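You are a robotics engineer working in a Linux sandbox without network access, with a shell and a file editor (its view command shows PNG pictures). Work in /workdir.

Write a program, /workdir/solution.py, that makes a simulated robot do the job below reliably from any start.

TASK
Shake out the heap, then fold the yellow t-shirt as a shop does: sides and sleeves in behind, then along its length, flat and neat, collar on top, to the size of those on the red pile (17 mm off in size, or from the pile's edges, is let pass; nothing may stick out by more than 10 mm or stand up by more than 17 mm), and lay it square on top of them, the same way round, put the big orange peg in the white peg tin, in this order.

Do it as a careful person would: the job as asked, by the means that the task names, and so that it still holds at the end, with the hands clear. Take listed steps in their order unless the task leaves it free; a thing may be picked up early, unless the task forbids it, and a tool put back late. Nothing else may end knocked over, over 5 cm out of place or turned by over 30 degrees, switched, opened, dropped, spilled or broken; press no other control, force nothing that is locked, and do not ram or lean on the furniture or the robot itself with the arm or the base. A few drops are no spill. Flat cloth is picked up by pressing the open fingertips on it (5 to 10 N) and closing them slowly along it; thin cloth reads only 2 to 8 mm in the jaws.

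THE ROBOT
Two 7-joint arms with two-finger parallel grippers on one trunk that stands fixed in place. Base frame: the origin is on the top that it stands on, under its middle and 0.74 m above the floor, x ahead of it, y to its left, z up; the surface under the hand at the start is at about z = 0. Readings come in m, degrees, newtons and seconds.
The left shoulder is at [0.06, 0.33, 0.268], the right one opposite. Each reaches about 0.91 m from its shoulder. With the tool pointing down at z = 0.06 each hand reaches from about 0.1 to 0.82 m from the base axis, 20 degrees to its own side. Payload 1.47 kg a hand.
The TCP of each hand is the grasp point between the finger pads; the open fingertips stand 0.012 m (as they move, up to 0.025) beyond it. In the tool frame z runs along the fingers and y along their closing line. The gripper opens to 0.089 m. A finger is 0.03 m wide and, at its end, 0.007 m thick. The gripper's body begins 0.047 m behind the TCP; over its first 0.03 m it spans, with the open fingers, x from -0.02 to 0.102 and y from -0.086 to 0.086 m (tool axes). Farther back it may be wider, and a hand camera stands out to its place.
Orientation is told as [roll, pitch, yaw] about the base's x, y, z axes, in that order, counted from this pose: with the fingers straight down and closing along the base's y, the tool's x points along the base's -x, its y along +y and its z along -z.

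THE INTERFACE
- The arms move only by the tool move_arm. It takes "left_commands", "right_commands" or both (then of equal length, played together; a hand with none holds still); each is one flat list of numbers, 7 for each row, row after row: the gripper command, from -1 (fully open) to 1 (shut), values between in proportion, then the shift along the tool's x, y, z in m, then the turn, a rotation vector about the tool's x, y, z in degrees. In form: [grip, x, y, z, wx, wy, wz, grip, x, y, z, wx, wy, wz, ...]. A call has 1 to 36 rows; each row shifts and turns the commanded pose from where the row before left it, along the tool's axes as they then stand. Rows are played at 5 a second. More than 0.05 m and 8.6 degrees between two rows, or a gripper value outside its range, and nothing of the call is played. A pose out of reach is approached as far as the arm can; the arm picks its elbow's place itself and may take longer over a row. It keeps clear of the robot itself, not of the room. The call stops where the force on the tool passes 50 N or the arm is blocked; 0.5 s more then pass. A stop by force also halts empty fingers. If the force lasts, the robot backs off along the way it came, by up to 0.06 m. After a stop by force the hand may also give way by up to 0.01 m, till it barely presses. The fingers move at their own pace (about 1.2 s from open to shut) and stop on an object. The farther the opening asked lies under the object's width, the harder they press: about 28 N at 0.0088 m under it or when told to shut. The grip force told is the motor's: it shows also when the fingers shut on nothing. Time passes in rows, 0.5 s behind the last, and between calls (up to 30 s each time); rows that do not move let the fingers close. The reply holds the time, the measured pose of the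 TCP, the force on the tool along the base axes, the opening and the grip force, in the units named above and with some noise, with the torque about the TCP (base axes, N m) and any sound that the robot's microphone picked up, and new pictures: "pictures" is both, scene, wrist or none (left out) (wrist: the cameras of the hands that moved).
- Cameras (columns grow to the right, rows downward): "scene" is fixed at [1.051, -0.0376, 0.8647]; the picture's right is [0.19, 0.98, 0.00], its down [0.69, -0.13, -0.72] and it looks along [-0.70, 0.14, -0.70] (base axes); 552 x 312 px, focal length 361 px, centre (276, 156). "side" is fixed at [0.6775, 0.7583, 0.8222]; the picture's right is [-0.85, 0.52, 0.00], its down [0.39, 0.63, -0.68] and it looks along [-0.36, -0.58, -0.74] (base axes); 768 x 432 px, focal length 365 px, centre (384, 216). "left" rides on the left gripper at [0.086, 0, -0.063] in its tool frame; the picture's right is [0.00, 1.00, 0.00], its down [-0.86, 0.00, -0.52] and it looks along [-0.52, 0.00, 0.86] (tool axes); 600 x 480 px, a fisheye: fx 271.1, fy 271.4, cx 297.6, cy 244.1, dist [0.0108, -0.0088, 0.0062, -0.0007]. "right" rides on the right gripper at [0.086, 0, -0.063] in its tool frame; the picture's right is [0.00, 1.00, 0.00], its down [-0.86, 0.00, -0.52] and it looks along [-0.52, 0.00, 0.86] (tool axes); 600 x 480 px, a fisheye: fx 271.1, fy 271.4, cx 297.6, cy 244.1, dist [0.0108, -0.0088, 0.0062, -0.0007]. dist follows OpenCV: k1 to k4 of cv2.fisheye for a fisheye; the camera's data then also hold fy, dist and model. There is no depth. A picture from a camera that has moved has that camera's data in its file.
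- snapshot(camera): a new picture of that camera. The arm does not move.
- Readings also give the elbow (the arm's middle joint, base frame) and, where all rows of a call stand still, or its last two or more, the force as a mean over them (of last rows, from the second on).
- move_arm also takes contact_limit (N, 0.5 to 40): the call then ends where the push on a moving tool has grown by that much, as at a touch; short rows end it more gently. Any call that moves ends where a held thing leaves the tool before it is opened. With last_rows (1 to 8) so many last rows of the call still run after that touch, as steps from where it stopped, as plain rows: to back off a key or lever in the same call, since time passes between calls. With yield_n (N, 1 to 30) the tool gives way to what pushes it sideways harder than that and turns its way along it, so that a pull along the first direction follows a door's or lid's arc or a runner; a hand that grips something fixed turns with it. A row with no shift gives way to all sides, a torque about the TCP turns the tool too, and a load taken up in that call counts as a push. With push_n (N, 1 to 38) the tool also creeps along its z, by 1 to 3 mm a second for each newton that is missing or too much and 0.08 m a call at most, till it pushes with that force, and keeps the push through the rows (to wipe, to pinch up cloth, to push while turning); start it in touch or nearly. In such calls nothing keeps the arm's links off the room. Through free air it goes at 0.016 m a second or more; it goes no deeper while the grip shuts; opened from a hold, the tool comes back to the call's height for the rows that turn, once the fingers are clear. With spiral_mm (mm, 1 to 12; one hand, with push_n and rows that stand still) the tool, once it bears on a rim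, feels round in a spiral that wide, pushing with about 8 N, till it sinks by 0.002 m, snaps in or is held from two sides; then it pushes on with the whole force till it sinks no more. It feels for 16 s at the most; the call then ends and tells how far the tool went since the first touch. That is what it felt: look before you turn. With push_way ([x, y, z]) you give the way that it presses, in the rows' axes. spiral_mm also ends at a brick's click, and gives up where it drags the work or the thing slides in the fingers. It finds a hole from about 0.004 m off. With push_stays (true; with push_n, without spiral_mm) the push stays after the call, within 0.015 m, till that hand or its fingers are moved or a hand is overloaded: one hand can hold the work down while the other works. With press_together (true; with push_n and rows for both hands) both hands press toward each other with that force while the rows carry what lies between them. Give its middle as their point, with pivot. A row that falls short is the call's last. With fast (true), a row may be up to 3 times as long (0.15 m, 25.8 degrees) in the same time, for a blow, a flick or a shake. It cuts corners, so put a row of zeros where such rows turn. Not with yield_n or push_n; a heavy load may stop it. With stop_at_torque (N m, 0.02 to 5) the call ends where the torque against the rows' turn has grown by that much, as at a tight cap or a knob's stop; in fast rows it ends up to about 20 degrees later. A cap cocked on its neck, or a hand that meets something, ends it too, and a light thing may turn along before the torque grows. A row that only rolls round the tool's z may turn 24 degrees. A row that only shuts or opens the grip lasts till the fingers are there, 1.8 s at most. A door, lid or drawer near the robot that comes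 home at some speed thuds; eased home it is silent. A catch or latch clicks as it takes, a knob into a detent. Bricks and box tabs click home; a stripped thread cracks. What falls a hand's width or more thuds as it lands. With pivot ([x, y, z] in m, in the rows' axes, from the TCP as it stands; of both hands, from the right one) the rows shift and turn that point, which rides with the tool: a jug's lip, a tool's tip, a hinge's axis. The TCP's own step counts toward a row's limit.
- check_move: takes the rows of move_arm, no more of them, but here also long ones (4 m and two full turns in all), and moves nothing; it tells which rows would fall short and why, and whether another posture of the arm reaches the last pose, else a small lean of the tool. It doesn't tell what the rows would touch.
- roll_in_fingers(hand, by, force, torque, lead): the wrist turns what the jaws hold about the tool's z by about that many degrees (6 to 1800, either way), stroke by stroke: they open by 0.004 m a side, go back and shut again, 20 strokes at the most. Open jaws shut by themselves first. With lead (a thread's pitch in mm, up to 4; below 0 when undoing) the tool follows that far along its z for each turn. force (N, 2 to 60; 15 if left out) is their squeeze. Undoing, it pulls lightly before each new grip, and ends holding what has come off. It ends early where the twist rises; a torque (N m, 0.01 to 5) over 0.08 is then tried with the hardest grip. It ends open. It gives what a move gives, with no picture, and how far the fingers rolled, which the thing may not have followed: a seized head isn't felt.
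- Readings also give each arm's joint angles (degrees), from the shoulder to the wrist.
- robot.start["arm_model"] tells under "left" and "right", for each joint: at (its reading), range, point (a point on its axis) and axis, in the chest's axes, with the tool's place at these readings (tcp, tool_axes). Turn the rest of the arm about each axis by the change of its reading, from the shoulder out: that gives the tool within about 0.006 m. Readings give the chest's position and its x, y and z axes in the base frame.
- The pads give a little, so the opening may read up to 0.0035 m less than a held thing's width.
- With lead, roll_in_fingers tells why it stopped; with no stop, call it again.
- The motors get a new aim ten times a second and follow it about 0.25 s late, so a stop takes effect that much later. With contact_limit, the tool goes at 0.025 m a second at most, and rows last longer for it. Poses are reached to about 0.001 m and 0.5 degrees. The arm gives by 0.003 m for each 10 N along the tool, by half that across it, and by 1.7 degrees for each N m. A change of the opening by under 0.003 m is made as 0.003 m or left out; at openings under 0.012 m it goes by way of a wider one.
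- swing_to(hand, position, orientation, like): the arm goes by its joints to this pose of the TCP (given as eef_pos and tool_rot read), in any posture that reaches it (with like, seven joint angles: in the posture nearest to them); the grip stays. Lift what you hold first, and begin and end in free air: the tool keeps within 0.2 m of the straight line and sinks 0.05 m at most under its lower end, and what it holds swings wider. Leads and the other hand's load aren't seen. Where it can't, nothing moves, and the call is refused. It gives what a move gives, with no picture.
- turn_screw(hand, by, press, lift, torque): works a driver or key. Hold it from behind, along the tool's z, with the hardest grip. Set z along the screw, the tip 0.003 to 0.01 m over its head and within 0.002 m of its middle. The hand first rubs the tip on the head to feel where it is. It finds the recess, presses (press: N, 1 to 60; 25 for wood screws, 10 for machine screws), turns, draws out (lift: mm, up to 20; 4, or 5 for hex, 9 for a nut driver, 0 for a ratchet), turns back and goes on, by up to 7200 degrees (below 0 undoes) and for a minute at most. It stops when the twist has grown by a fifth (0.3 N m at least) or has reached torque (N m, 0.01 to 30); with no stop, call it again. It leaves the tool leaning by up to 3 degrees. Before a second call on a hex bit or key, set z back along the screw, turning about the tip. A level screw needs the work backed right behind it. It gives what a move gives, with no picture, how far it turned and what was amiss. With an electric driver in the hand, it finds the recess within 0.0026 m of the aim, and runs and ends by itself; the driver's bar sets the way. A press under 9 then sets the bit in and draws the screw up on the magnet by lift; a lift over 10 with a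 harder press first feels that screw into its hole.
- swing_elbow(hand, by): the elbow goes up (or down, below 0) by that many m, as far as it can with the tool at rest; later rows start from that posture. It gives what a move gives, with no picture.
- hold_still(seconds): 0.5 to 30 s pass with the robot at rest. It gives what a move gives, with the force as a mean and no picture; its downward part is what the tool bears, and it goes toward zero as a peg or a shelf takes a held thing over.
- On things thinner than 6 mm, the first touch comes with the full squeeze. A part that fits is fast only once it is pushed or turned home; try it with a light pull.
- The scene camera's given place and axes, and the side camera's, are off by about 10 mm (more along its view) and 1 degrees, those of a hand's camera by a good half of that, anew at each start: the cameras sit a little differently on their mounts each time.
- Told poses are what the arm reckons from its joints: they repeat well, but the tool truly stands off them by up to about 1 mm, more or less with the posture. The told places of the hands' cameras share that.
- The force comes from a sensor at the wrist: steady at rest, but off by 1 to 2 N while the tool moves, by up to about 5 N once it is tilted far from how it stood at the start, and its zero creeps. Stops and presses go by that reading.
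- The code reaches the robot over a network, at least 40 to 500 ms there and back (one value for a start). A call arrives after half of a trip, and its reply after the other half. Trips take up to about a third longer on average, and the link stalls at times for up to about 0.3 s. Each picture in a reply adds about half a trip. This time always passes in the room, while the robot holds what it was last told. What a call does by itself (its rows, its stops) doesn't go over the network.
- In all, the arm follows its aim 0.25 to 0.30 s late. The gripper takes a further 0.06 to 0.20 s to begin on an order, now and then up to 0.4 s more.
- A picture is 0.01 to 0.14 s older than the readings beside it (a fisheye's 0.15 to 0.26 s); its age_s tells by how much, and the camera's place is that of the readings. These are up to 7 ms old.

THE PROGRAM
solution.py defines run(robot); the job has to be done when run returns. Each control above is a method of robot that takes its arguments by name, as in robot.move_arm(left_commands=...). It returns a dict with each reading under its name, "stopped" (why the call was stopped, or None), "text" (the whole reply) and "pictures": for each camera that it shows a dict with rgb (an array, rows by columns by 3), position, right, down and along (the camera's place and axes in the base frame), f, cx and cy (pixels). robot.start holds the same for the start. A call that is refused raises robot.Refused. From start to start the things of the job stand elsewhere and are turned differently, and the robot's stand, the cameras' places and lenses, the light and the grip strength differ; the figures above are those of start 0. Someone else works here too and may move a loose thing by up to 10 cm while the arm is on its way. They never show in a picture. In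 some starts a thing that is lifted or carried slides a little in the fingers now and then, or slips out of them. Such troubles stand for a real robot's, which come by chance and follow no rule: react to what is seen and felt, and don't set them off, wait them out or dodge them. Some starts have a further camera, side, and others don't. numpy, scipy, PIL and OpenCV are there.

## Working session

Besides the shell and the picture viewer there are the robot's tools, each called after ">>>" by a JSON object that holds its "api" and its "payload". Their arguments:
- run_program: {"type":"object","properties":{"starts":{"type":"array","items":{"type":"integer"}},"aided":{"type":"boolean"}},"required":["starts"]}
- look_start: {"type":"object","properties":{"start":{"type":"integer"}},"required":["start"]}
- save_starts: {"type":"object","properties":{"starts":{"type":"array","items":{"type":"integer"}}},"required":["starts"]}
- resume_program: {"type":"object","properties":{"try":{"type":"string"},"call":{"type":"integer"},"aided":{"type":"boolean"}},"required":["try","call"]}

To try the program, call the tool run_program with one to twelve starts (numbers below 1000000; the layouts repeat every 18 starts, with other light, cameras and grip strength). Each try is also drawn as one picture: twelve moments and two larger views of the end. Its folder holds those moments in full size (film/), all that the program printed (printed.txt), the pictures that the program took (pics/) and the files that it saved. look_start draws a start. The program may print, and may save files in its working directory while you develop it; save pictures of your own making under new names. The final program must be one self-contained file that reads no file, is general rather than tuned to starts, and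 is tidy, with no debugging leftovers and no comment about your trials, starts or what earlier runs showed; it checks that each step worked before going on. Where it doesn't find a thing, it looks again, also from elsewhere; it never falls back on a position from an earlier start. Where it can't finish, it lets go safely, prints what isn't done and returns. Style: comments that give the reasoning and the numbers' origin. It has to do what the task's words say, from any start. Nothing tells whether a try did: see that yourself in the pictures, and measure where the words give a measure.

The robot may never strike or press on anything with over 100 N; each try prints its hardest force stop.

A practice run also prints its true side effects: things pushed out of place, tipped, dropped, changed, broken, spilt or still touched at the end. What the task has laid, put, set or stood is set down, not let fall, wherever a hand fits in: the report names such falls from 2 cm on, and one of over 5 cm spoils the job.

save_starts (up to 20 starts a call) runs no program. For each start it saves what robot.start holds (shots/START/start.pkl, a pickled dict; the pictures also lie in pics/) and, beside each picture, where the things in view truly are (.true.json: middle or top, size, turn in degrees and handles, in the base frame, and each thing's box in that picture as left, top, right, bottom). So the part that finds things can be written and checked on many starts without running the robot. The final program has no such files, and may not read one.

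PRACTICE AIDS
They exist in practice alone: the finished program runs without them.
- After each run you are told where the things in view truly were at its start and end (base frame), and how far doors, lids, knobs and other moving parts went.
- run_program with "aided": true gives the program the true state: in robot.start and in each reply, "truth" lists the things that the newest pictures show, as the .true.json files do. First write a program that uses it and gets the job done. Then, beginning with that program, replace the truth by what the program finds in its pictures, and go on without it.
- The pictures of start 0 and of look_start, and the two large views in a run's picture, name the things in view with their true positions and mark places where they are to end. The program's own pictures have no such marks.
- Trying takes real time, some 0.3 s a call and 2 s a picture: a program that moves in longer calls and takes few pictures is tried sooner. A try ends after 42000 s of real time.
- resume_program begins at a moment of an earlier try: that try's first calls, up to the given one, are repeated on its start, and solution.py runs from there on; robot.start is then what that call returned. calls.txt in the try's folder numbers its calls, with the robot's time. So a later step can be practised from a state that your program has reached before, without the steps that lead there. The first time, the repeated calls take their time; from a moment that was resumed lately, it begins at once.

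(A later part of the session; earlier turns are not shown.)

View /workdir/view/a.png

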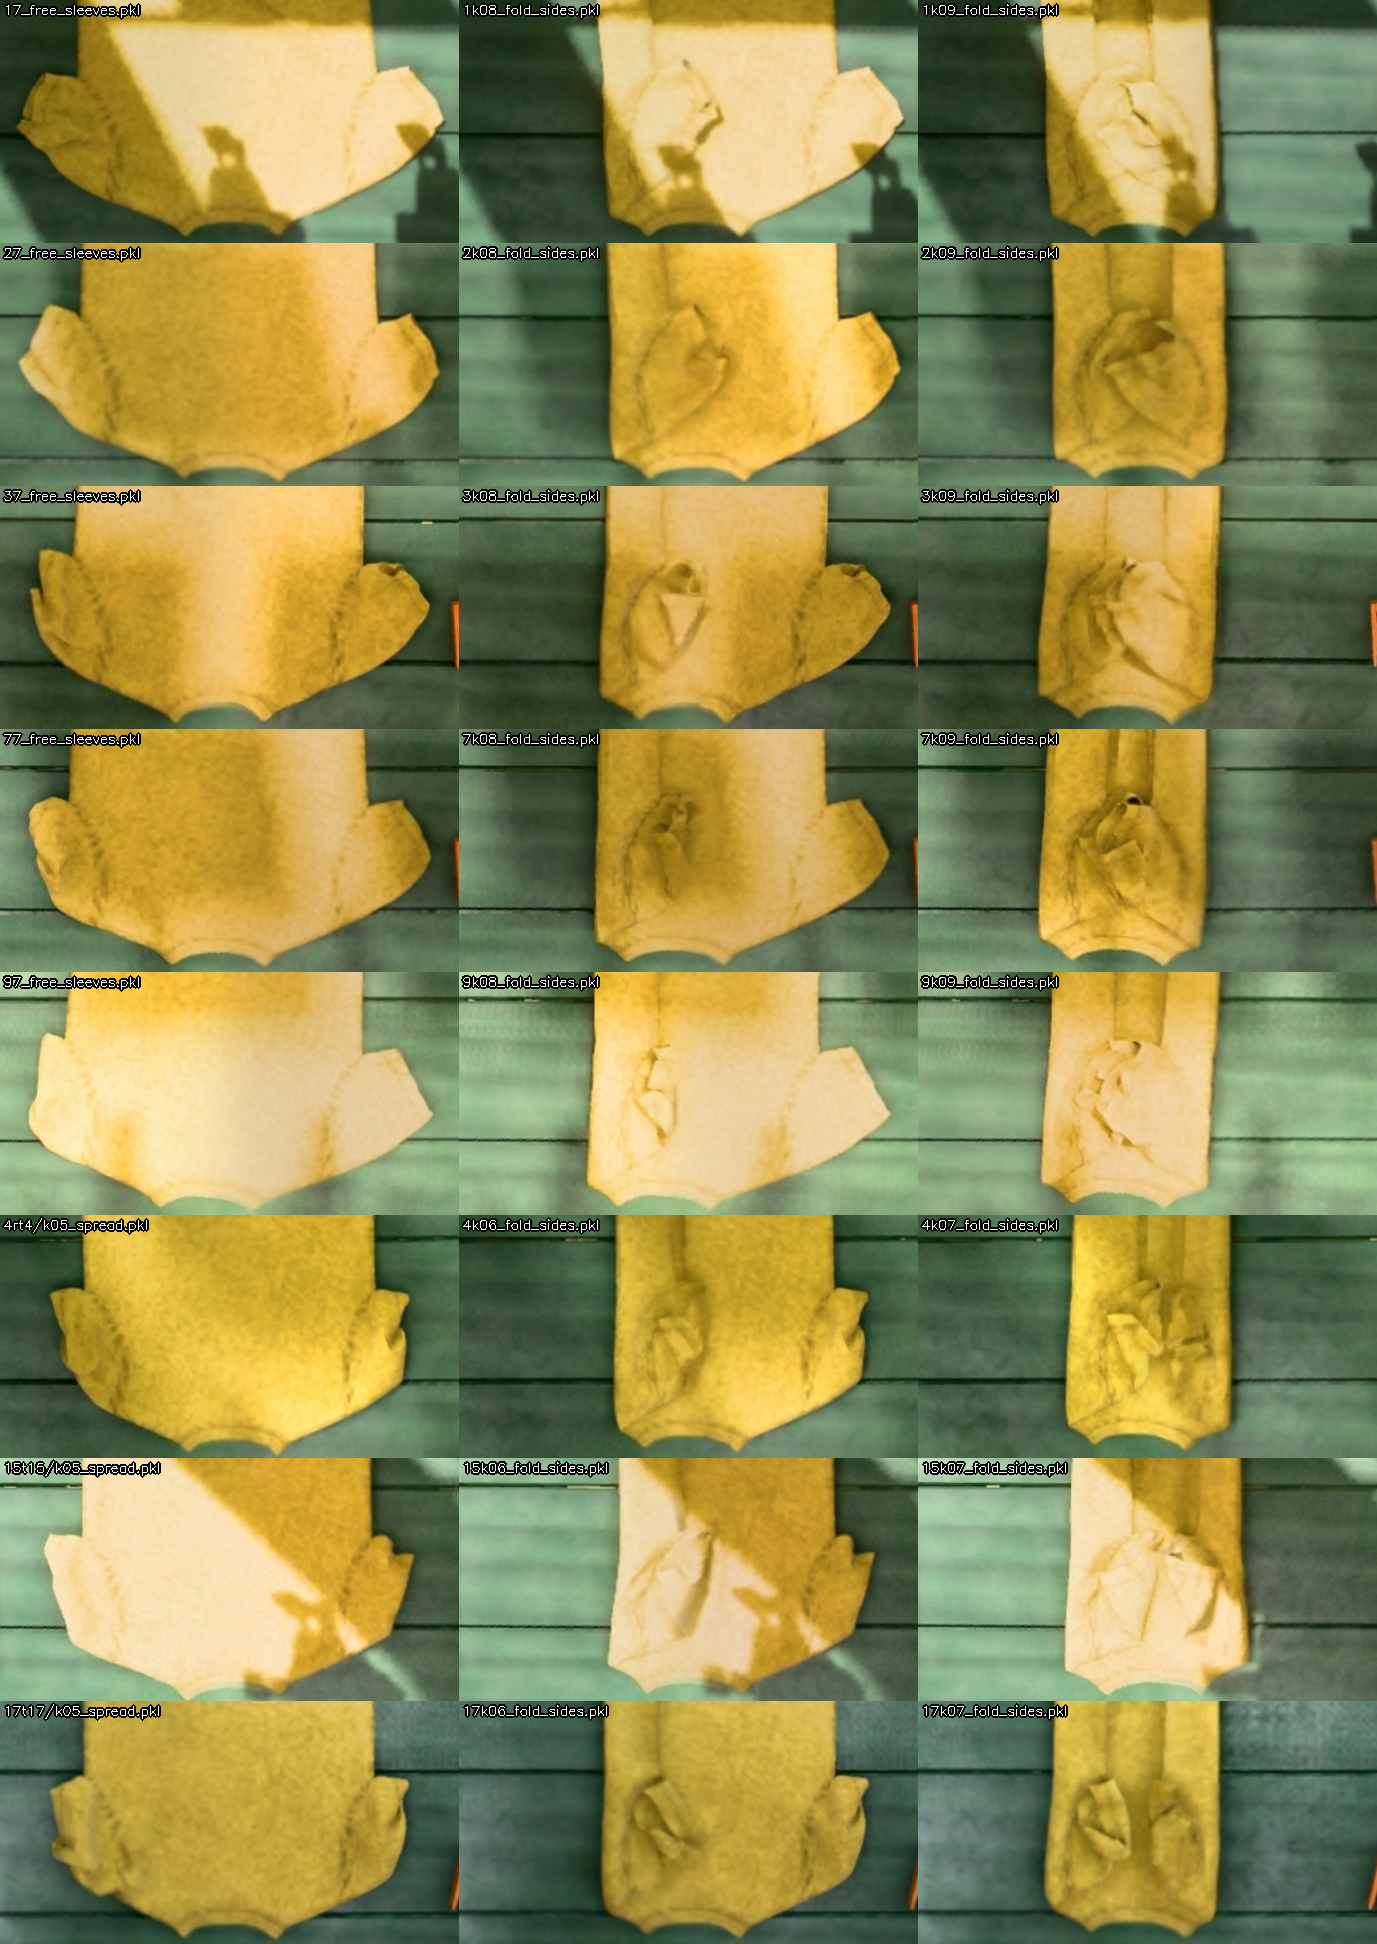

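```bash
cd /workdir; ls; wc -l src/*.py exp/e017.py exp/e018.py; cat src/p1_motion.py
```

```text
__pycache__
base.py
exp
job.py
old
pics
runs
shots
solution.py
src
start0
tools
view
vis.py
   52 src/dev.py
  272 src/p1_motion.py
  363 src/p2_vision.py
  436 src/p3_job.py
   36 exp/e017.py
   30 exp/e018.py
 1189 total
"""Shake out a heaped t-shirt, fold it as a shop does, lay it on the red pile, put the peg in its tin.

Only the two hand cameras are used, since washing hangs in front of the fixed one. Lengths are in m and
angles in degrees, in the base frame, where the table top is z = 0.
"""
import cv2
import numpy as np
from scipy import ndimage
from scipy.spatial import cKDTree
from scipy.spatial.transform import Rotation

UP = np.array([0.0, 0.0, 1.0])
BOTH = ("left", "right")
SIDE = {"left": 1, "right": -1}
SIDES = np.array([1.0, -1.0])


class Setback(Exception):
    """A step did not come off. The hands let go, and the work goes on from a new look."""


def unit(v):
    return v / (np.linalg.norm(v, axis=-1, keepdims=True) + 1e-12)


def flat(v):
    """Points or directions of two or three numbers, laid into the table's plane."""
    v = np.asarray(v, float)
    return np.concatenate([v[..., :2], np.zeros(v.shape[:-1] + (1,))], axis=-1)


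def heading(angle):
    angle = np.radians(angle)
    return np.stack([np.cos(angle), np.sin(angle), 0 * angle], axis=-1)


def azimuth(v):
    return np.degrees(np.arctan2(v[..., 1], v[..., 0]))


def wrap(angle, period=360):
    return (angle + period / 2) % period - period / 2


def column(values):
    """One number for each hand, shaped so that it scales one vector for each hand."""
    return np.reshape(values, (-1, 1))


# ---------------------------------------------------------------------------------------------------------
# Moving. A pose is seven numbers: the place of the shut fingertips, the yaw (the azimuth of the hand's camera
# side), the lean (a level vector, as long as the angle by which the fingers point that way), and the gap.
# ---------------------------------------------------------------------------------------------------------

OPEN = 0.089          # the widest gap of the fingers
TIP = 0.0245          # shut fingertips stand this far beyond the TCP
WRIST = 0.27          # from the TCP back to the wrist, by the arm's model
WRIST_OFFSET = 0.076  # the model's sideways step from the wrist to the forearm
SPAN = (0.145, 0.638)  # from shoulder to forearm's end, a little inside what the elbow's range allows
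WRIST_TURN = 160      # the last joint turns 170 degrees either way from the arm's azimuth; 10 are kept in hand
ROW_SHIFT, ROW_TURN = 0.049, 8.5
ROWS_A_CALL = 14
SHOULDER = {hand: np.array([0.06, 0.33 * SIDE[hand], 0.268]) for hand in BOTH}
HAND_DOWN = np.diag([-1.0, 1.0, -1.0])  # the tool's axes at roll, pitch and yaw 0


def tip_rise(gap):
    """How much higher than shut ones the fingertips stand at this gap: they swing on links of 0.055 m."""
    return TIP + 0.030 - np.sqrt(0.055 ** 2 - (gap / 2 - 0.009) ** 2)


def tool_axes(yaw, lean):
    upright = np.column_stack([heading(yaw), np.cross(-UP, heading(yaw)), -UP])
    return Rotation.from_rotvec(np.cross(-UP, lean), degrees=True).as_matrix() @ upright


def tool_frame(hand, pose):
    """The TCP and the axes for a pose; the hand leans out or in as far as it must to reach it."""
    tip, lean = pose[:3], flat(pose[4:6])
    outward = unit(flat(tip - SHOULDER[hand]))
    for _ in range(100):
        axes = tool_axes(pose[3], lean)
        wrist = tip - (TIP + WRIST) * axes[:, 2] - SHOULDER[hand]
        along = wrist @ axes[:, 2]
        span = np.hypot(np.linalg.norm(wrist - along * axes[:, 2]) - WRIST_OFFSET, along)
        if SPAN[0] < span < SPAN[1]:
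            break
        lean = lean + outward * (0.5 if span >= SPAN[1] else -0.5)
    return tip - TIP * axes[:, 2], axes


def row_between(old, new):
    """The shift and the turn, in the old frame's axes, that lead from one tool frame to the next."""
    turn = Rotation.from_matrix(old[1].T @ new[1]).as_rotvec(degrees=True)
    return old[1].T @ (new[0] - old[0]), turn


def within_turn(hand, place, yaw):
    """The nearest yaw that the last joint can give at this place."""
    arm = azimuth(place - SHOULDER[hand])
    return np.clip(yaw, arm - WRIST_TURN, arm + WRIST_TURN)


class Arms:
    """The robot with its newest readings."""

    def __init__(self, robot):
        self.robot = robot
        self.reading = dict(robot.start)
        self.gap = {hand: OPEN for hand in BOTH}
        self.lean = {hand: np.zeros(2) for hand in BOTH}  # as last asked for, without what reach added to it

    def call(self, control, **arguments):
        try:
            reply = getattr(self.robot, control)(**arguments)
        except self.robot.Refused as refusal:
            self.reading.update(self.robot.hold_still(seconds=0.5))
            raise Setback(f"the robot refused a move: {refusal}") from refusal
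        self.reading.update(reply)
        return reply

    def frame(self, hand):
        axes = Rotation.from_euler("xyz", self.reading[hand + "_tool_rot"], degrees=True).as_matrix()
        return np.array(self.reading[hand + "_eef_pos"], float), axes @ HAND_DOWN

    def pose(self, hand):
        tcp, axes = self.frame(hand)
        tip = tcp + TIP * axes[:, 2]
        lean = unit(flat(axes[:, 2])) * np.degrees(np.arccos(np.clip(-axes[2, 2], -1, 1)))
        upright = Rotation.from_rotvec(np.cross(UP, lean), degrees=True).as_matrix() @ axes
        arm = azimuth(tip - SHOULDER[hand])
        return np.r_[tip, arm + wrap(azimuth(upright[:, 0]) - arm), lean[:2], self.gap[hand]]

    def opening(self, hand):
        return self.reading[hand + "_opening"]

    def swing(self, hand, at, yaw, lean):
        """Goes by the joints into the plain elbow-up posture, from which the yaw has its whole range."""
        tcp, axes = tool_frame(hand, np.r_[at, yaw, lean[:2]])
        arm = azimuth(tcp - SHOULDER[hand])
        like = [-SIDE[hand] * arm, -25, 0, 130, 0, 85, SIDE[hand] * (yaw - arm)]
        self.call("swing_to", hand=hand, position=tcp.tolist(), like=[float(q) for q in like],
                  orientation=Rotation.from_matrix(axes @ HAND_DOWN).as_euler("xyz", degrees=True).tolist())

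    def raise_elbow(self, hand):
        """The elbow wanders sideways from move to move, and low down it soon is in the other joints' way."""
        if abs(np.prod(np.sin(np.radians(self.reading[hand + "_joint angles"][1:3])))) > 0.17:
            self.call("swing_elbow", hand=hand, by=0.3)

    def move(self, *hands):
        return Move(self, hands)


class Move:
    """A path for one hand, or for two in step. Each argument is one value for all of them or one for each."""

    def __init__(self, arms, hands):
        self.arms, self.hands = arms, hands
        self.lean = np.array([arms.lean[hand] for hand in hands])
        self.restart()

    def restart(self):
        self.poses = [np.array([self.arms.pose(hand) for hand in self.hands])]
        self.frames = [[self.arms.frame(hand) for hand in self.hands]]

    @property
    def tip(self):
        return self.poses[-1][:, :3]

    @property
    def yaw(self):
        return self.poses[-1][:, 3]

    def to(self, at=None, yaw=None, lean=None, gap=None, rows=1, step=ROW_SHIFT):
        """Goes straight to a pose, in as many rows as the limits of a row ask for."""
        start, goal = self.poses[-1].copy(), self.poses[-1].copy()
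        if at is not None:
            goal[:, :3] = at
        if yaw is not None:
            goal[:, 3] = yaw
        if lean is not None:
            self.lean[:] = lean[..., :2]
        if at is not None or lean is not None:
            goal[:, 4:6] = self.lean
        if gap is not None:
            start[:, 6] = goal[:, 6] = gap
        far = max(np.linalg.norm((goal - start)[:, :3], axis=1).max() / step,
                  np.abs(goal - start)[:, 3].max() / ROW_TURN)
        least = max(rows, int(np.ceil(far)))
        for rows in range(least, least + 40):
            poses = np.linspace(start, goal, rows + 1)[1:]
            frames = [[tool_frame(hand, pose) for hand, pose in zip(self.hands, row)] for row in poses]
            steps = [row_between(old, new) for before, after in zip([self.frames[-1]] + frames, frames)
                     for old, new in zip(before, after)]
            if all(np.linalg.norm(shift) <= max(step, ROW_SHIFT) and np.linalg.norm(turn) <= ROW_TURN
                   for shift, turn in steps):
                self.poses += list(poses)
                self.frames += frames
                return self
        raise Setback("a place is out of reach")

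    def by(self, shift, **options):
        return self.to(self.tip + shift, **options)

    def wait(self, rows=1):
        return self.to(rows=rows)

    def play(self, pictures="none", rows_a_call=ROWS_A_CALL, **options):
        """Plays the rows so far and returns the last reply; the path then goes on from where the hands are."""
        count = len(self.poses) - 1
        for part in np.array_split(np.arange(count), -(-count // rows_a_call)):
            commands = {}
            for k, hand in enumerate(self.hands):
                rows = [np.r_[(1 - 2 * self.poses[i + 1][k, 6] / OPEN,
                               *row_between(self.frames[i][k], self.frames[i + 1][k]))] for i in part]
                commands[hand + "_commands"] = np.concatenate(rows).tolist()
                self.arms.gap[hand], self.arms.lean[hand] = self.poses[part[-1] + 1][k, 6], self.lean[k].copy()
            reply = self.arms.call("move_arm", pictures=pictures if part[-1] == count - 1 else "none",
                                   **commands, **options)
            if reply["stopped"] and "contact_limit" in options:
                break
            short = max(np.linalg.norm(self.arms.frame(hand)[0] - frame[0])
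                        for hand, frame in zip(self.hands, self.frames[part[-1] + 1]))
            if reply["stopped"] or short > 0.02:
                raise Setback(reply["stopped"] or "a hand fell short of its place")
        self.restart()
        return reply

    def pinch(self, edge, inward, yaw, inside=0.024, above=0.06, thickness=0.0, floor=0.0):
        """Takes a cloth's edge, one finger pressing it down at `inside` from the edge, the other beside it.

        The hand moves inward while it shuts: the inner finger stays put, and the outer one pushes the edge up
        against it. With `thickness` the hand leans so that the outer finger reaches the table and no layer
        slips under it; aiming 2 mm too deep makes the 5 to 10 N.
        """
        def lean(gap):
            return inward * np.degrees(np.arcsin(thickness / (max(gap, 0.01 + 1.5 * thickness) + 0.007)))

        gap = inside + 0.012
        middle = flat(edge) + inward * column(inside - gap / 2) + UP * (floor + max(thickness / 2 - 0.002, -thickness))
        self.to(middle + UP * above, yaw, lean(gap), gap).to(middle + UP * (0.016 + thickness))
        self.to(middle - UP * tip_rise(gap)).wait()
        rows = round(gap / 0.012)
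        for k in range(rows):
            lower = tip_rise(max(0.02, gap * (1 - k / rows)))
            self.to(middle + inward * 0.4 * gap * (k + 1) / rows - UP * lower, None, lean(gap * (1 - (k + 1) / rows)), 0)
        return self.wait()

    def fold_over(self, end, lean=0, turn=0):
        """Carries pinched cloth over to `end` on a tent-shaped way, on which the flap never pulls at its fold."""
        start, yaw, first = self.tip.copy(), self.yaw.copy(), flat(self.lean)
        half = np.linalg.norm(flat(end - start), axis=1, keepdims=True) / 2
        rows = max(6, int(np.ceil(half.max() / 0.013)), int(np.abs(turn).max() / 7.5))
        for k in np.arange(1, rows + 1) / rows:
            s = (k + (1 - np.cos(np.pi * k)) / 2) / 2
            height = half * (0.375 * np.sqrt(max(0, 1 - (2 * s - 1) ** 2)) + 0.45 * (1 - abs(2 * s - 1)))
            self.to(start + (end - start) * s + UP * (height + 0.004 * (k < 1)), yaw + turn * k,
                    first * (1 - k) + unit(flat(start - end)) * lean * k)
        return self

    def release(self, way, gap=0.03):
        """Opens, and strokes the bit that stood between the fingers flat along `way` before it rises."""
        self.to(gap=gap).by(way * 0.012 + UP * 0.003).by(way * 0.012 + UP * 0.008)
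        return self.by(way * 0.006 + UP * 0.02).by(UP * 0.045)

    def check_hold(self):
        """Shut fingers read 0 when empty and at least 2 mm on cloth."""
        for hand in self.hands:
            if self.arms.opening(hand) < 0.001:
                raise Setback(f"the {hand} hand holds nothing")
        return self
```

```bash
cd /workdir; cat src/p2_vision.py
```

```text
# ---------------------------------------------------------------------------------------------------------
# Seeing. Pictures are redrawn as maps of a level plane. What lies at that height is at the same place in all
# of them and what stands above it is not, so the part that all maps agree on is a thing's outline there.
# ---------------------------------------------------------------------------------------------------------

CAMERA_AT = np.array([0.086, 0.0, -0.063])  # the hand camera's place and axes in the tool frame
CAMERA_AXES = np.array([[0, 1, 0], [-0.856, 0, -0.517], [-0.517, 0, 0.856]]).T


class Grid:
    """A map of the table around a centre, with +x up and +y to the left."""

    def __init__(self, centre, half, cell):
        self.cell, self.corner = cell, np.asarray(centre[:2], float) + half
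        self.shape = tuple(int(2 * h / cell) for h in np.broadcast_to(half, 2))

    def points(self, z):
        rows, columns = np.indices(self.shape, dtype=np.float32)
        x, y = self.corner[0] - self.cell * rows, self.corner[1] - self.cell * columns
        return np.stack([x, y, 0 * x + z], axis=-1).astype(np.float32)

    def places(self, pixels):
        return flat(self.corner - self.cell * np.asarray(pixels, float)[..., ::-1])

    def pixels(self, places):
        return ((self.corner - places[..., :2]) / self.cell)[..., ::-1]


class View:
    """A hand camera's picture; `mount` is the shift and the turn by which the camera sits off its told place."""

    def __init__(self, picture, opening, mount):
        self.picture, self.opening = picture, opening
        told = np.array([picture["right"], picture["down"], picture["along"]], float).T
        self.at = np.array(picture["position"], float) + told @ mount[:3]
        self.axes = told @ Rotation.from_rotvec(mount[3:]).as_matrix()
        # Usable is the lens's circle above the gripper's body, less the two fingers and their links.
        self.clear = np.zeros(picture["rgb"].shape[:2], np.uint8)
        cv2.circle(self.clear, (int(picture["cx"]), int(picture["cy"])), 285, 1, -1)
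        self.clear[405:] = 0
        end = TIP + 0.006 - tip_rise(opening)
        finger = ((-0.008, end), (0.014, end), (-0.008, -0.035), (0.04, -0.035), (0.06, -0.06))
        for side in SIDES:
            box = np.array([(x, side * (opening / 2 + y), z) for x in (-0.022, 0.022) for y, z in finger])
            shape = self.lens((box - CAMERA_AT) @ CAMERA_AXES).astype(np.int32)
            cv2.fillConvexPoly(self.clear, cv2.convexHull(shape), 0)

    def lens(self, rays):
        """OpenCV's fisheye model; rays more than 80 degrees off the axis go outside the picture."""
        picture, k = self.picture, self.picture["dist"]
        radius = np.hypot(rays[..., 0], rays[..., 1]) + 1e-9
        angle = np.arctan2(radius, rays[..., 2])
        bent = angle * np.polyval([k[3], k[2], k[1], k[0], 1], angle ** 2)
        scale = np.where(angle < 1.4, bent, 10) / radius
        return np.stack([picture["cx"] + picture["f"] * rays[..., 0] * scale,
                         picture["cy"] + picture["fy"] * rays[..., 1] * scale], axis=-1).astype(np.float32)

    def onto(self, grid, z):
        """The map of the plane at height z, and where it is seen no flatter than about 25 degrees."""
        rays = grid.points(z) - self.at.astype(np.float32)
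        pixels = self.lens(rays @ self.axes.astype(np.float32))
        seen = cv2.remap(self.clear, pixels, None, cv2.INTER_NEAREST) > 0
        seen &= np.linalg.norm(rays, axis=-1) < 2.3 * (self.at[2] - z)
        return cv2.remap(self.picture["rgb"], pixels, None, cv2.INTER_LINEAR), seen


def hsv(rgb):
    """Hue in degrees, saturation and value from 0 to 1, after the picture's grain is smoothed away."""
    return cv2.split(cv2.cvtColor(cv2.GaussianBlur(rgb, (0, 0), 0.7).astype(np.float32) / 255, cv2.COLOR_RGB2HSV))


# The hues' limits lie between neighbours: pile 0 to 11, peg 12 to 30, shirt 37 to 49, table 87 to 159.
def yellow(hue, saturation, value):
    """Sunlight bleaches the shirt and clips its red; the table's shadows beside it take on a dark olive."""
    return ((hue > 33) & (hue < np.where(value > 0.95, 64, 56)) & (value > 0.18)
            & (saturation > np.interp(value, [0.6, 0.9, 1.0], [0.45, 0.24, 0.14])))


def green(hue, saturation, _):
    return (hue > 70) & (hue < 170) & (saturation > 0.04)


def red(hue, saturation, value):
    return ((hue < 15) | (hue > 335)) & (saturation > 0.3) & (value > 0.18)


def orange(hue, saturation, value):
    return (hue > 8) & (hue < 33) & (saturation > np.interp(value, [0.7, 0.95], [0.38, 0.22])) & (value > 0.18)


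def pale(hue, saturation, _):
    return (saturation < 0.12) | ((saturation < 0.33) & (hue < 80))


def neither_shirt_nor_table(hue, saturation, value):
    return ((hue < 28) | (hue > 172)) & (saturation > 0.4) & (value > 0.18)


def morph(mask, operation, radius):
    kernel = cv2.getStructuringElement(cv2.MORPH_ELLIPSE, (2 * radius + 1, 2 * radius + 1))
    return cv2.morphologyEx(mask.astype(np.uint8), operation, kernel) > 0


def agreement(views, grid, z, colour):
    """For each cell, the share of the views that show it in this colour, among those that see it."""
    votes, voters = np.zeros(grid.shape), np.zeros(grid.shape)
    for view in views:
        rgb, seen = view.onto(grid, z)
        votes += colour(*hsv(rgb)) & seen
        voters += seen
    return votes / np.maximum(voters, 1)


def camera_mount(views, centre):
    """How a camera sits on its mount: the correction at which the table's grain matches in all its views.

    The told place is some 5 mm and 0.5 degrees off, which would cost up to 10 mm on the table. This is a
    Gauss-Newton fit from coarse to fine, on maps freed of shading, held near the told place by a weak prior.
    """
    grid = Grid(centre, np.array([0.30, 0.36]), 0.002)
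    prior = 20 * np.diag([0.006 ** -2] * 3 + [0.01 ** -2] * 3)
    mount = np.zeros(6)
    for blur, stride in ((4, 3), (4, 3), (2.5, 2), (1.5, 2), (1, 1)):
        maps = []
        for view in (View(told.picture, told.opening, mount) for told in views):
            rgb, seen = view.onto(grid, 0.0)
            seen &= morph(morph(green(*hsv(rgb)), cv2.MORPH_CLOSE, 3), cv2.MORPH_ERODE, 3)
            weight = seen.astype(np.float32)

            def smooth(image, sigma):
                return (cv2.GaussianBlur(image * weight, (0, 0), sigma)
                        / (cv2.GaussianBlur(weight, (0, 0), sigma) + 1e-6))

            grain = np.log(rgb[..., 1].astype(np.float32) + 12)
            grain = smooth(grain, blur) - smooth(grain, 2.5 * blur)
            grain /= np.sqrt(smooth(grain ** 2, 5 * blur) + 1e-4)
            some = np.s_[::stride, ::stride]
            dx, dy = (-slope[some] / grid.cell for slope in np.gradient(grain))
            rays = grid.points(0.0)[some] - view.at
            normal = np.stack([dx, dy, -(dx * rays[..., 0] + dy * rays[..., 1]) / rays[..., 2]], axis=-1)
            effect = np.concatenate([normal @ view.axes, np.cross(rays, normal) @ view.axes], axis=-1)
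            maps.append((grain[some], morph(seen, cv2.MORPH_ERODE, int(blur) + 1)[some], effect))
        pairs = [(a, b, a[1] & b[1]) for i, a in enumerate(maps) for b in maps[:i]]
        effects = np.concatenate([a[2][both] - b[2][both] for a, b, both in pairs])
        errors = np.concatenate([a[0][both] - b[0][both] for a, b, both in pairs])
        weighted = effects.T / (1 + (errors / 0.8) ** 2)
        mount = mount + np.linalg.solve(weighted @ effects + prior, 1.5 * weighted @ errors - prior @ mount)
    return mount


def polyline(corners, spacing):
    """Evenly spaced points along the straight pieces between the corners."""
    corners = np.asarray(corners, float)
    length = np.r_[0, np.cumsum(np.linalg.norm(np.diff(corners, axis=0), axis=1))]
    steps = np.linspace(0, length[-1], max(2, round(length[-1] / spacing) + 1))
    return np.column_stack([np.interp(steps, length, values) for values in corners.T])


class Outline:
    """The edge of a patch on a map, as points 2 mm apart that run anticlockwise."""

    SPACING = 0.002

    def __init__(self, contour, grid):
        points = grid.places(contour[:, 0])
        points = ndimage.gaussian_filter1d(points, 1.5, axis=0, mode="wrap")
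        points = polyline(np.vstack([points, points[:1]]), self.SPACING)[:-1]
        slices = np.cross(points, np.roll(points, -1, axis=0))[:, 2] / 2
        self.centre = slices @ (points + np.roll(points, -1, axis=0)) / 3 / slices.sum()
        self.area = abs(slices.sum())
        self.points = points if slices.sum() > 0 else points[::-1]
        self.normals = unit(np.cross(np.roll(self.points, -3, axis=0) - np.roll(self.points, 3, axis=0), UP))
        self.tree = cKDTree(self.points)

    def distance(self, places):
        return self.tree.query(places)[0]

    def corners(self, leg=0.03):
        """The outward corners as (place, inward direction, turn), judged over legs of this length."""
        k = round(leg / self.SPACING)
        before = unit(self.points - np.roll(self.points, k, axis=0))
        after = unit(np.roll(self.points, -k, axis=0) - self.points)
        turn = wrap(azimuth(after) - azimuth(before))
        peaks = (turn > 45) & (turn == ndimage.maximum_filter1d(turn, 2 * k + 1, mode="wrap"))
        return [(self.points[i], unit(after[i] - before[i]), turn[i]) for i in np.flatnonzero(peaks)]

    def farthest_corner(self, way):
        """The corner that lies farthest along `way`; a right angle counts for 2 cm more than a blunt one."""
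        corners = self.corners() or [(p, unit(self.centre - p), 45) for p in self.points]
        return max(corners, key=lambda corner: corner[0] @ way + 0.02 * min(corner[2], 90) / 45)[:2]

    def box(self):
        """The smallest rectangle round it, as its centre, its long axis, its length and its width."""
        corners = flat(cv2.boxPoints(cv2.minAreaRect(self.points[:, :2].astype(np.float32))))
        short, long = sorted([corners[1] - corners[0], corners[2] - corners[1]], key=np.linalg.norm)
        return corners.mean(axis=0), unit(long), np.linalg.norm(long), np.linalg.norm(short)

    def fit(self, model, frame):
        """Slides a frame till the model's (u, v) points lie on the outline; returns it and their misses."""
        for _ in range(15):
            places = frame.place(*model.T)
            miss, nearest = self.tree.query(places)
            normals, pivot = self.normals[nearest], places.mean(axis=0)
            effects = np.column_stack([normals[:, :2], np.cross(places - pivot, normals)[:, 2]])
            weighted = effects.T / (1 + (miss / 0.005) ** 2)
            errors = np.sum((self.points[nearest] - places) * normals, axis=1)
            change = np.linalg.solve(weighted @ effects + np.diag([0.1, 0.1, 0.001]), weighted @ errors)
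            turn = Rotation.from_rotvec(UP * change[2])
            frame = Frame(pivot + turn.apply(frame.origin - pivot) + flat(change), turn.apply(frame.down))
        return frame, self.distance(frame.place(*model.T))


def outlines(mask, grid, least_area):
    """The patches of a mask, largest first."""
    contours, _ = cv2.findContours(mask.astype(np.uint8), cv2.RETR_EXTERNAL, cv2.CHAIN_APPROX_NONE)
    found = [Outline(c, grid) for c in contours if cv2.contourArea(c) * grid.cell ** 2 > least_area]
    return sorted(found, key=lambda outline: -outline.area)


class Frame:
    """A shirt's own measures: v runs from the collar's points down its length, u across it."""

    def __init__(self, origin, down):
        self.origin, self.down = flat(origin), unit(flat(down))
        self.across = np.cross(UP, self.down)

    def place(self, u, v):
        return self.origin + np.multiply.outer(u, self.across) + np.multiply.outer(v, self.down)

    def measures(self, places):
        return (places - self.origin) @ self.across, (places - self.origin) @ self.down


class Table:
    """The top's outline: the hull of the green planks, which also spans their sunlit and covered parts."""

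    def __init__(self, views):
        grid = Grid([0.4, 0.0], np.array([0.55, 1.1]), 0.004)
        planks = morph(agreement(views, grid, 0.0, green) > 0.6, cv2.MORPH_CLOSE, 3)
        found = outlines(morph(planks, cv2.MORPH_OPEN, 2), grid, 0.2)
        if not found:
            raise Setback("the table is not in sight")
        self.corners = flat(cv2.boxPoints(cv2.minAreaRect(found[0].points[:, :2].astype(np.float32))))
        self.far_edge = np.sort(self.corners[:, 0])[2]

    def patches(self, views, grid, z, colour, least_area, share=0.85, beyond=0.0):
        """The outlines of one colour at height z, leaving out the floor and the wood past the table's edge."""
        top = np.zeros(grid.shape, np.uint8)
        corners = self.corners + np.sign(self.corners - self.corners.mean(axis=0)) * beyond
        cv2.fillConvexPoly(top, grid.pixels(corners).round().astype(np.int32), 1)
        mask = (agreement(views, grid, z, colour) > share) & (top > 0)
        return outlines(morph(morph(mask, cv2.MORPH_CLOSE, 2), cv2.MORPH_OPEN, 2), grid, least_area)


# The t-shirt as it lies flat: its length, the width of its hem, and its top edge from shoulder to shoulder.
SHIRT_LENGTH, HEM_WIDTH = 0.42, 0.318
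SHOULDERS = polyline([(-0.135, 0.047), (-0.051, 0), (-0.028, 0.011), (0, 0.014),
                      (0.028, 0.011), (0.051, 0), (0.135, 0.047)], 0.005)
PILE_TOP = 0.042  # two folded shirts of 21 mm
TIN_RADIUS, TIN_HEIGHT = 0.045, 0.06
PEG_LENGTH, PEG_HEIGHT = 0.068, 0.016


def find_hem(outline):
    """The hem's corners, left one first, and the way up the shirt; None if no edge passes for the hem.

    No other edge of the shirt is a third of a metre long with a straight side square to it at both ends.
    """
    best, least = None, 0.0138
    corners = [corner[0] for corner in outline.corners()]
    for a in corners:
        for b in corners:
            inward = np.cross(UP, unit(b - a))
            if not 0.78 < np.linalg.norm(b - a) / HEM_WIDTH < 1.15 or (outline.centre - a) @ inward < 0.06:
                continue
            # A hem may be cut askew by 8 degrees.
            sides = [0.12 * heading(azimuth(inward) + skew) for skew in (-6, 0, 6)]
            miss = min(max(outline.distance(polyline(edge, 0.005)).mean()
                           for edge in ((a, b), (a, a + side), (b, b + side))) for side in sides)
            if miss < least:
                best, least = (np.array(sorted([a, b], key=lambda p: -p[1])), inward), miss
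    return best


def find_flat_shirt(outline, hem):
    """The shirt's frame if it lies flat: collar and shoulders whole, square to the sides and at full length."""
    corners, inward = hem
    middle = corners.mean(axis=0)
    sides = [outline.points[outline.tree.query(corner + 0.15 * inward)[1]] - corner for corner in corners]
    along = Frame(middle, -sum(sides))
    u, v = along.measures(outline.points)
    top, miss = outline.fit(SHOULDERS, Frame(along.place(0, v[np.abs(u) < 0.08].min()), along.down))
    shirt = Frame(top.origin, middle - top.origin)
    skew = max(abs(wrap(azimuth(way) - azimuth(shirt.down))) for way in (top.down, along.down))
    whole = abs(np.linalg.norm(middle - top.origin) / SHIRT_LENGTH - 1) < 0.12
    return shirt if whole and skew < 7 and miss.mean() < 0.005 and miss.max() < 0.02 else None


class Packet:
    """A folded shirt: its frame with the origin amid the collar end, its size and its middle."""

    def __init__(self, outline, down=None):
        centre, axis, length, _ = outline.box()
        if down is None:
            collar = SHOULDERS[np.abs(SHOULDERS[:, 0]) < 0.075]
            down = min((axis, -axis), key=lambda way: outline.fit(
                collar, Frame(centre - way * length / 2, way))[1].mean())
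        if abs(axis @ down) < 0.7:
            axis = np.cross(axis, UP)
        frame = Frame(centre, axis * np.sign(axis @ down))
        # The two long sides give a finer direction than the box, which any one bump tilts.
        for _ in range(2):
            u, v = frame.measures(outline.points)
            sides = [(side * u > 0.04) & (np.abs(v - 0.01) < 0.07) for side in SIDES]
            if min(side.sum() for side in sides) < 5:
                raise Setback("what should be a folded shirt has no straight sides")
            slope, middle = np.mean([np.polyfit(v[side], u[side], 1) for side in sides], axis=0)
            frame = Frame(frame.place(middle, 0), frame.down + slope * frame.across)
        u, v = frame.measures(outline.points)
        self.outline, self.frame = outline, Frame(frame.place(0, v.min()), frame.down)
        self.width = np.median(u[sides[0]]) - np.median(u[sides[1]])
        end = v[(v > 0) & (np.abs(u) < 0.07)]
        self.length = np.median(end) - v.min()
        self.centre = self.frame.place(0, self.length / 2)
        self.sticks_out = max(np.abs(u).max() - self.width / 2, v.max() - np.median(end))


def find_tin(views, grid, table):
    """The tin's middle, where a pale disc ends in a bright rim at the tin's height; None if there is none."""
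    reach = int((TIN_RADIUS + 0.012) / grid.cell)
    radius = np.hypot(*np.mgrid[-reach:reach + 1, -reach:reach + 1]) * grid.cell - TIN_RADIUS

    def mean_over(image, low, high):
        ring = ((radius > low) & (radius <= high)).astype(np.float32)
        return cv2.filter2D(image.astype(np.float32), -1, ring / ring.sum())

    rim, voters = np.zeros(grid.shape), np.zeros(grid.shape)
    for view in views:
        rgb, seen = view.onto(grid, TIN_HEIGHT)
        # White differs most from the green planks in red.
        brightness = np.log(rgb[..., 0] + 20.0)
        whole = mean_over(seen, -1, 0.006) > 0.97
        rim += whole * (mean_over(brightness, -0.004, 0) - mean_over(brightness, 0.001, 0.006))
        voters += whole
    disc = mean_over(agreement(views, grid, TIN_HEIGHT, pale), -1, -0.002)
    # The arms' own feet, which are white and round too, stand behind x = 0.15.
    points = grid.points(0.0)
    on_table = ((points[..., :2] > table.corners.min(axis=0)[:2] + 0.03)
                & (points[..., :2] < table.corners.max(axis=0)[:2] - 0.03)).all(axis=-1) & (points[..., 0] > 0.17)
    score = rim / np.maximum(voters, 1) * (disc > 0.6) * on_table
    best = np.unravel_index(score.argmax(), grid.shape)
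    return grid.places(best[::-1]) if score[best] > 0.15 else None


def find_peg(views, grid, table):
    """The peg's middle and long axis; None if nothing orange has its size."""
    for outline in table.patches(views, grid, PEG_HEIGHT * 0.75, orange, 0.0003, share=0.6, beyond=-0.008):
        centre, axis, length, width = outline.box()
        if abs(length - PEG_LENGTH) < 0.02 and 0.009 < width < 0.034:
            return centre, axis
    return None
```

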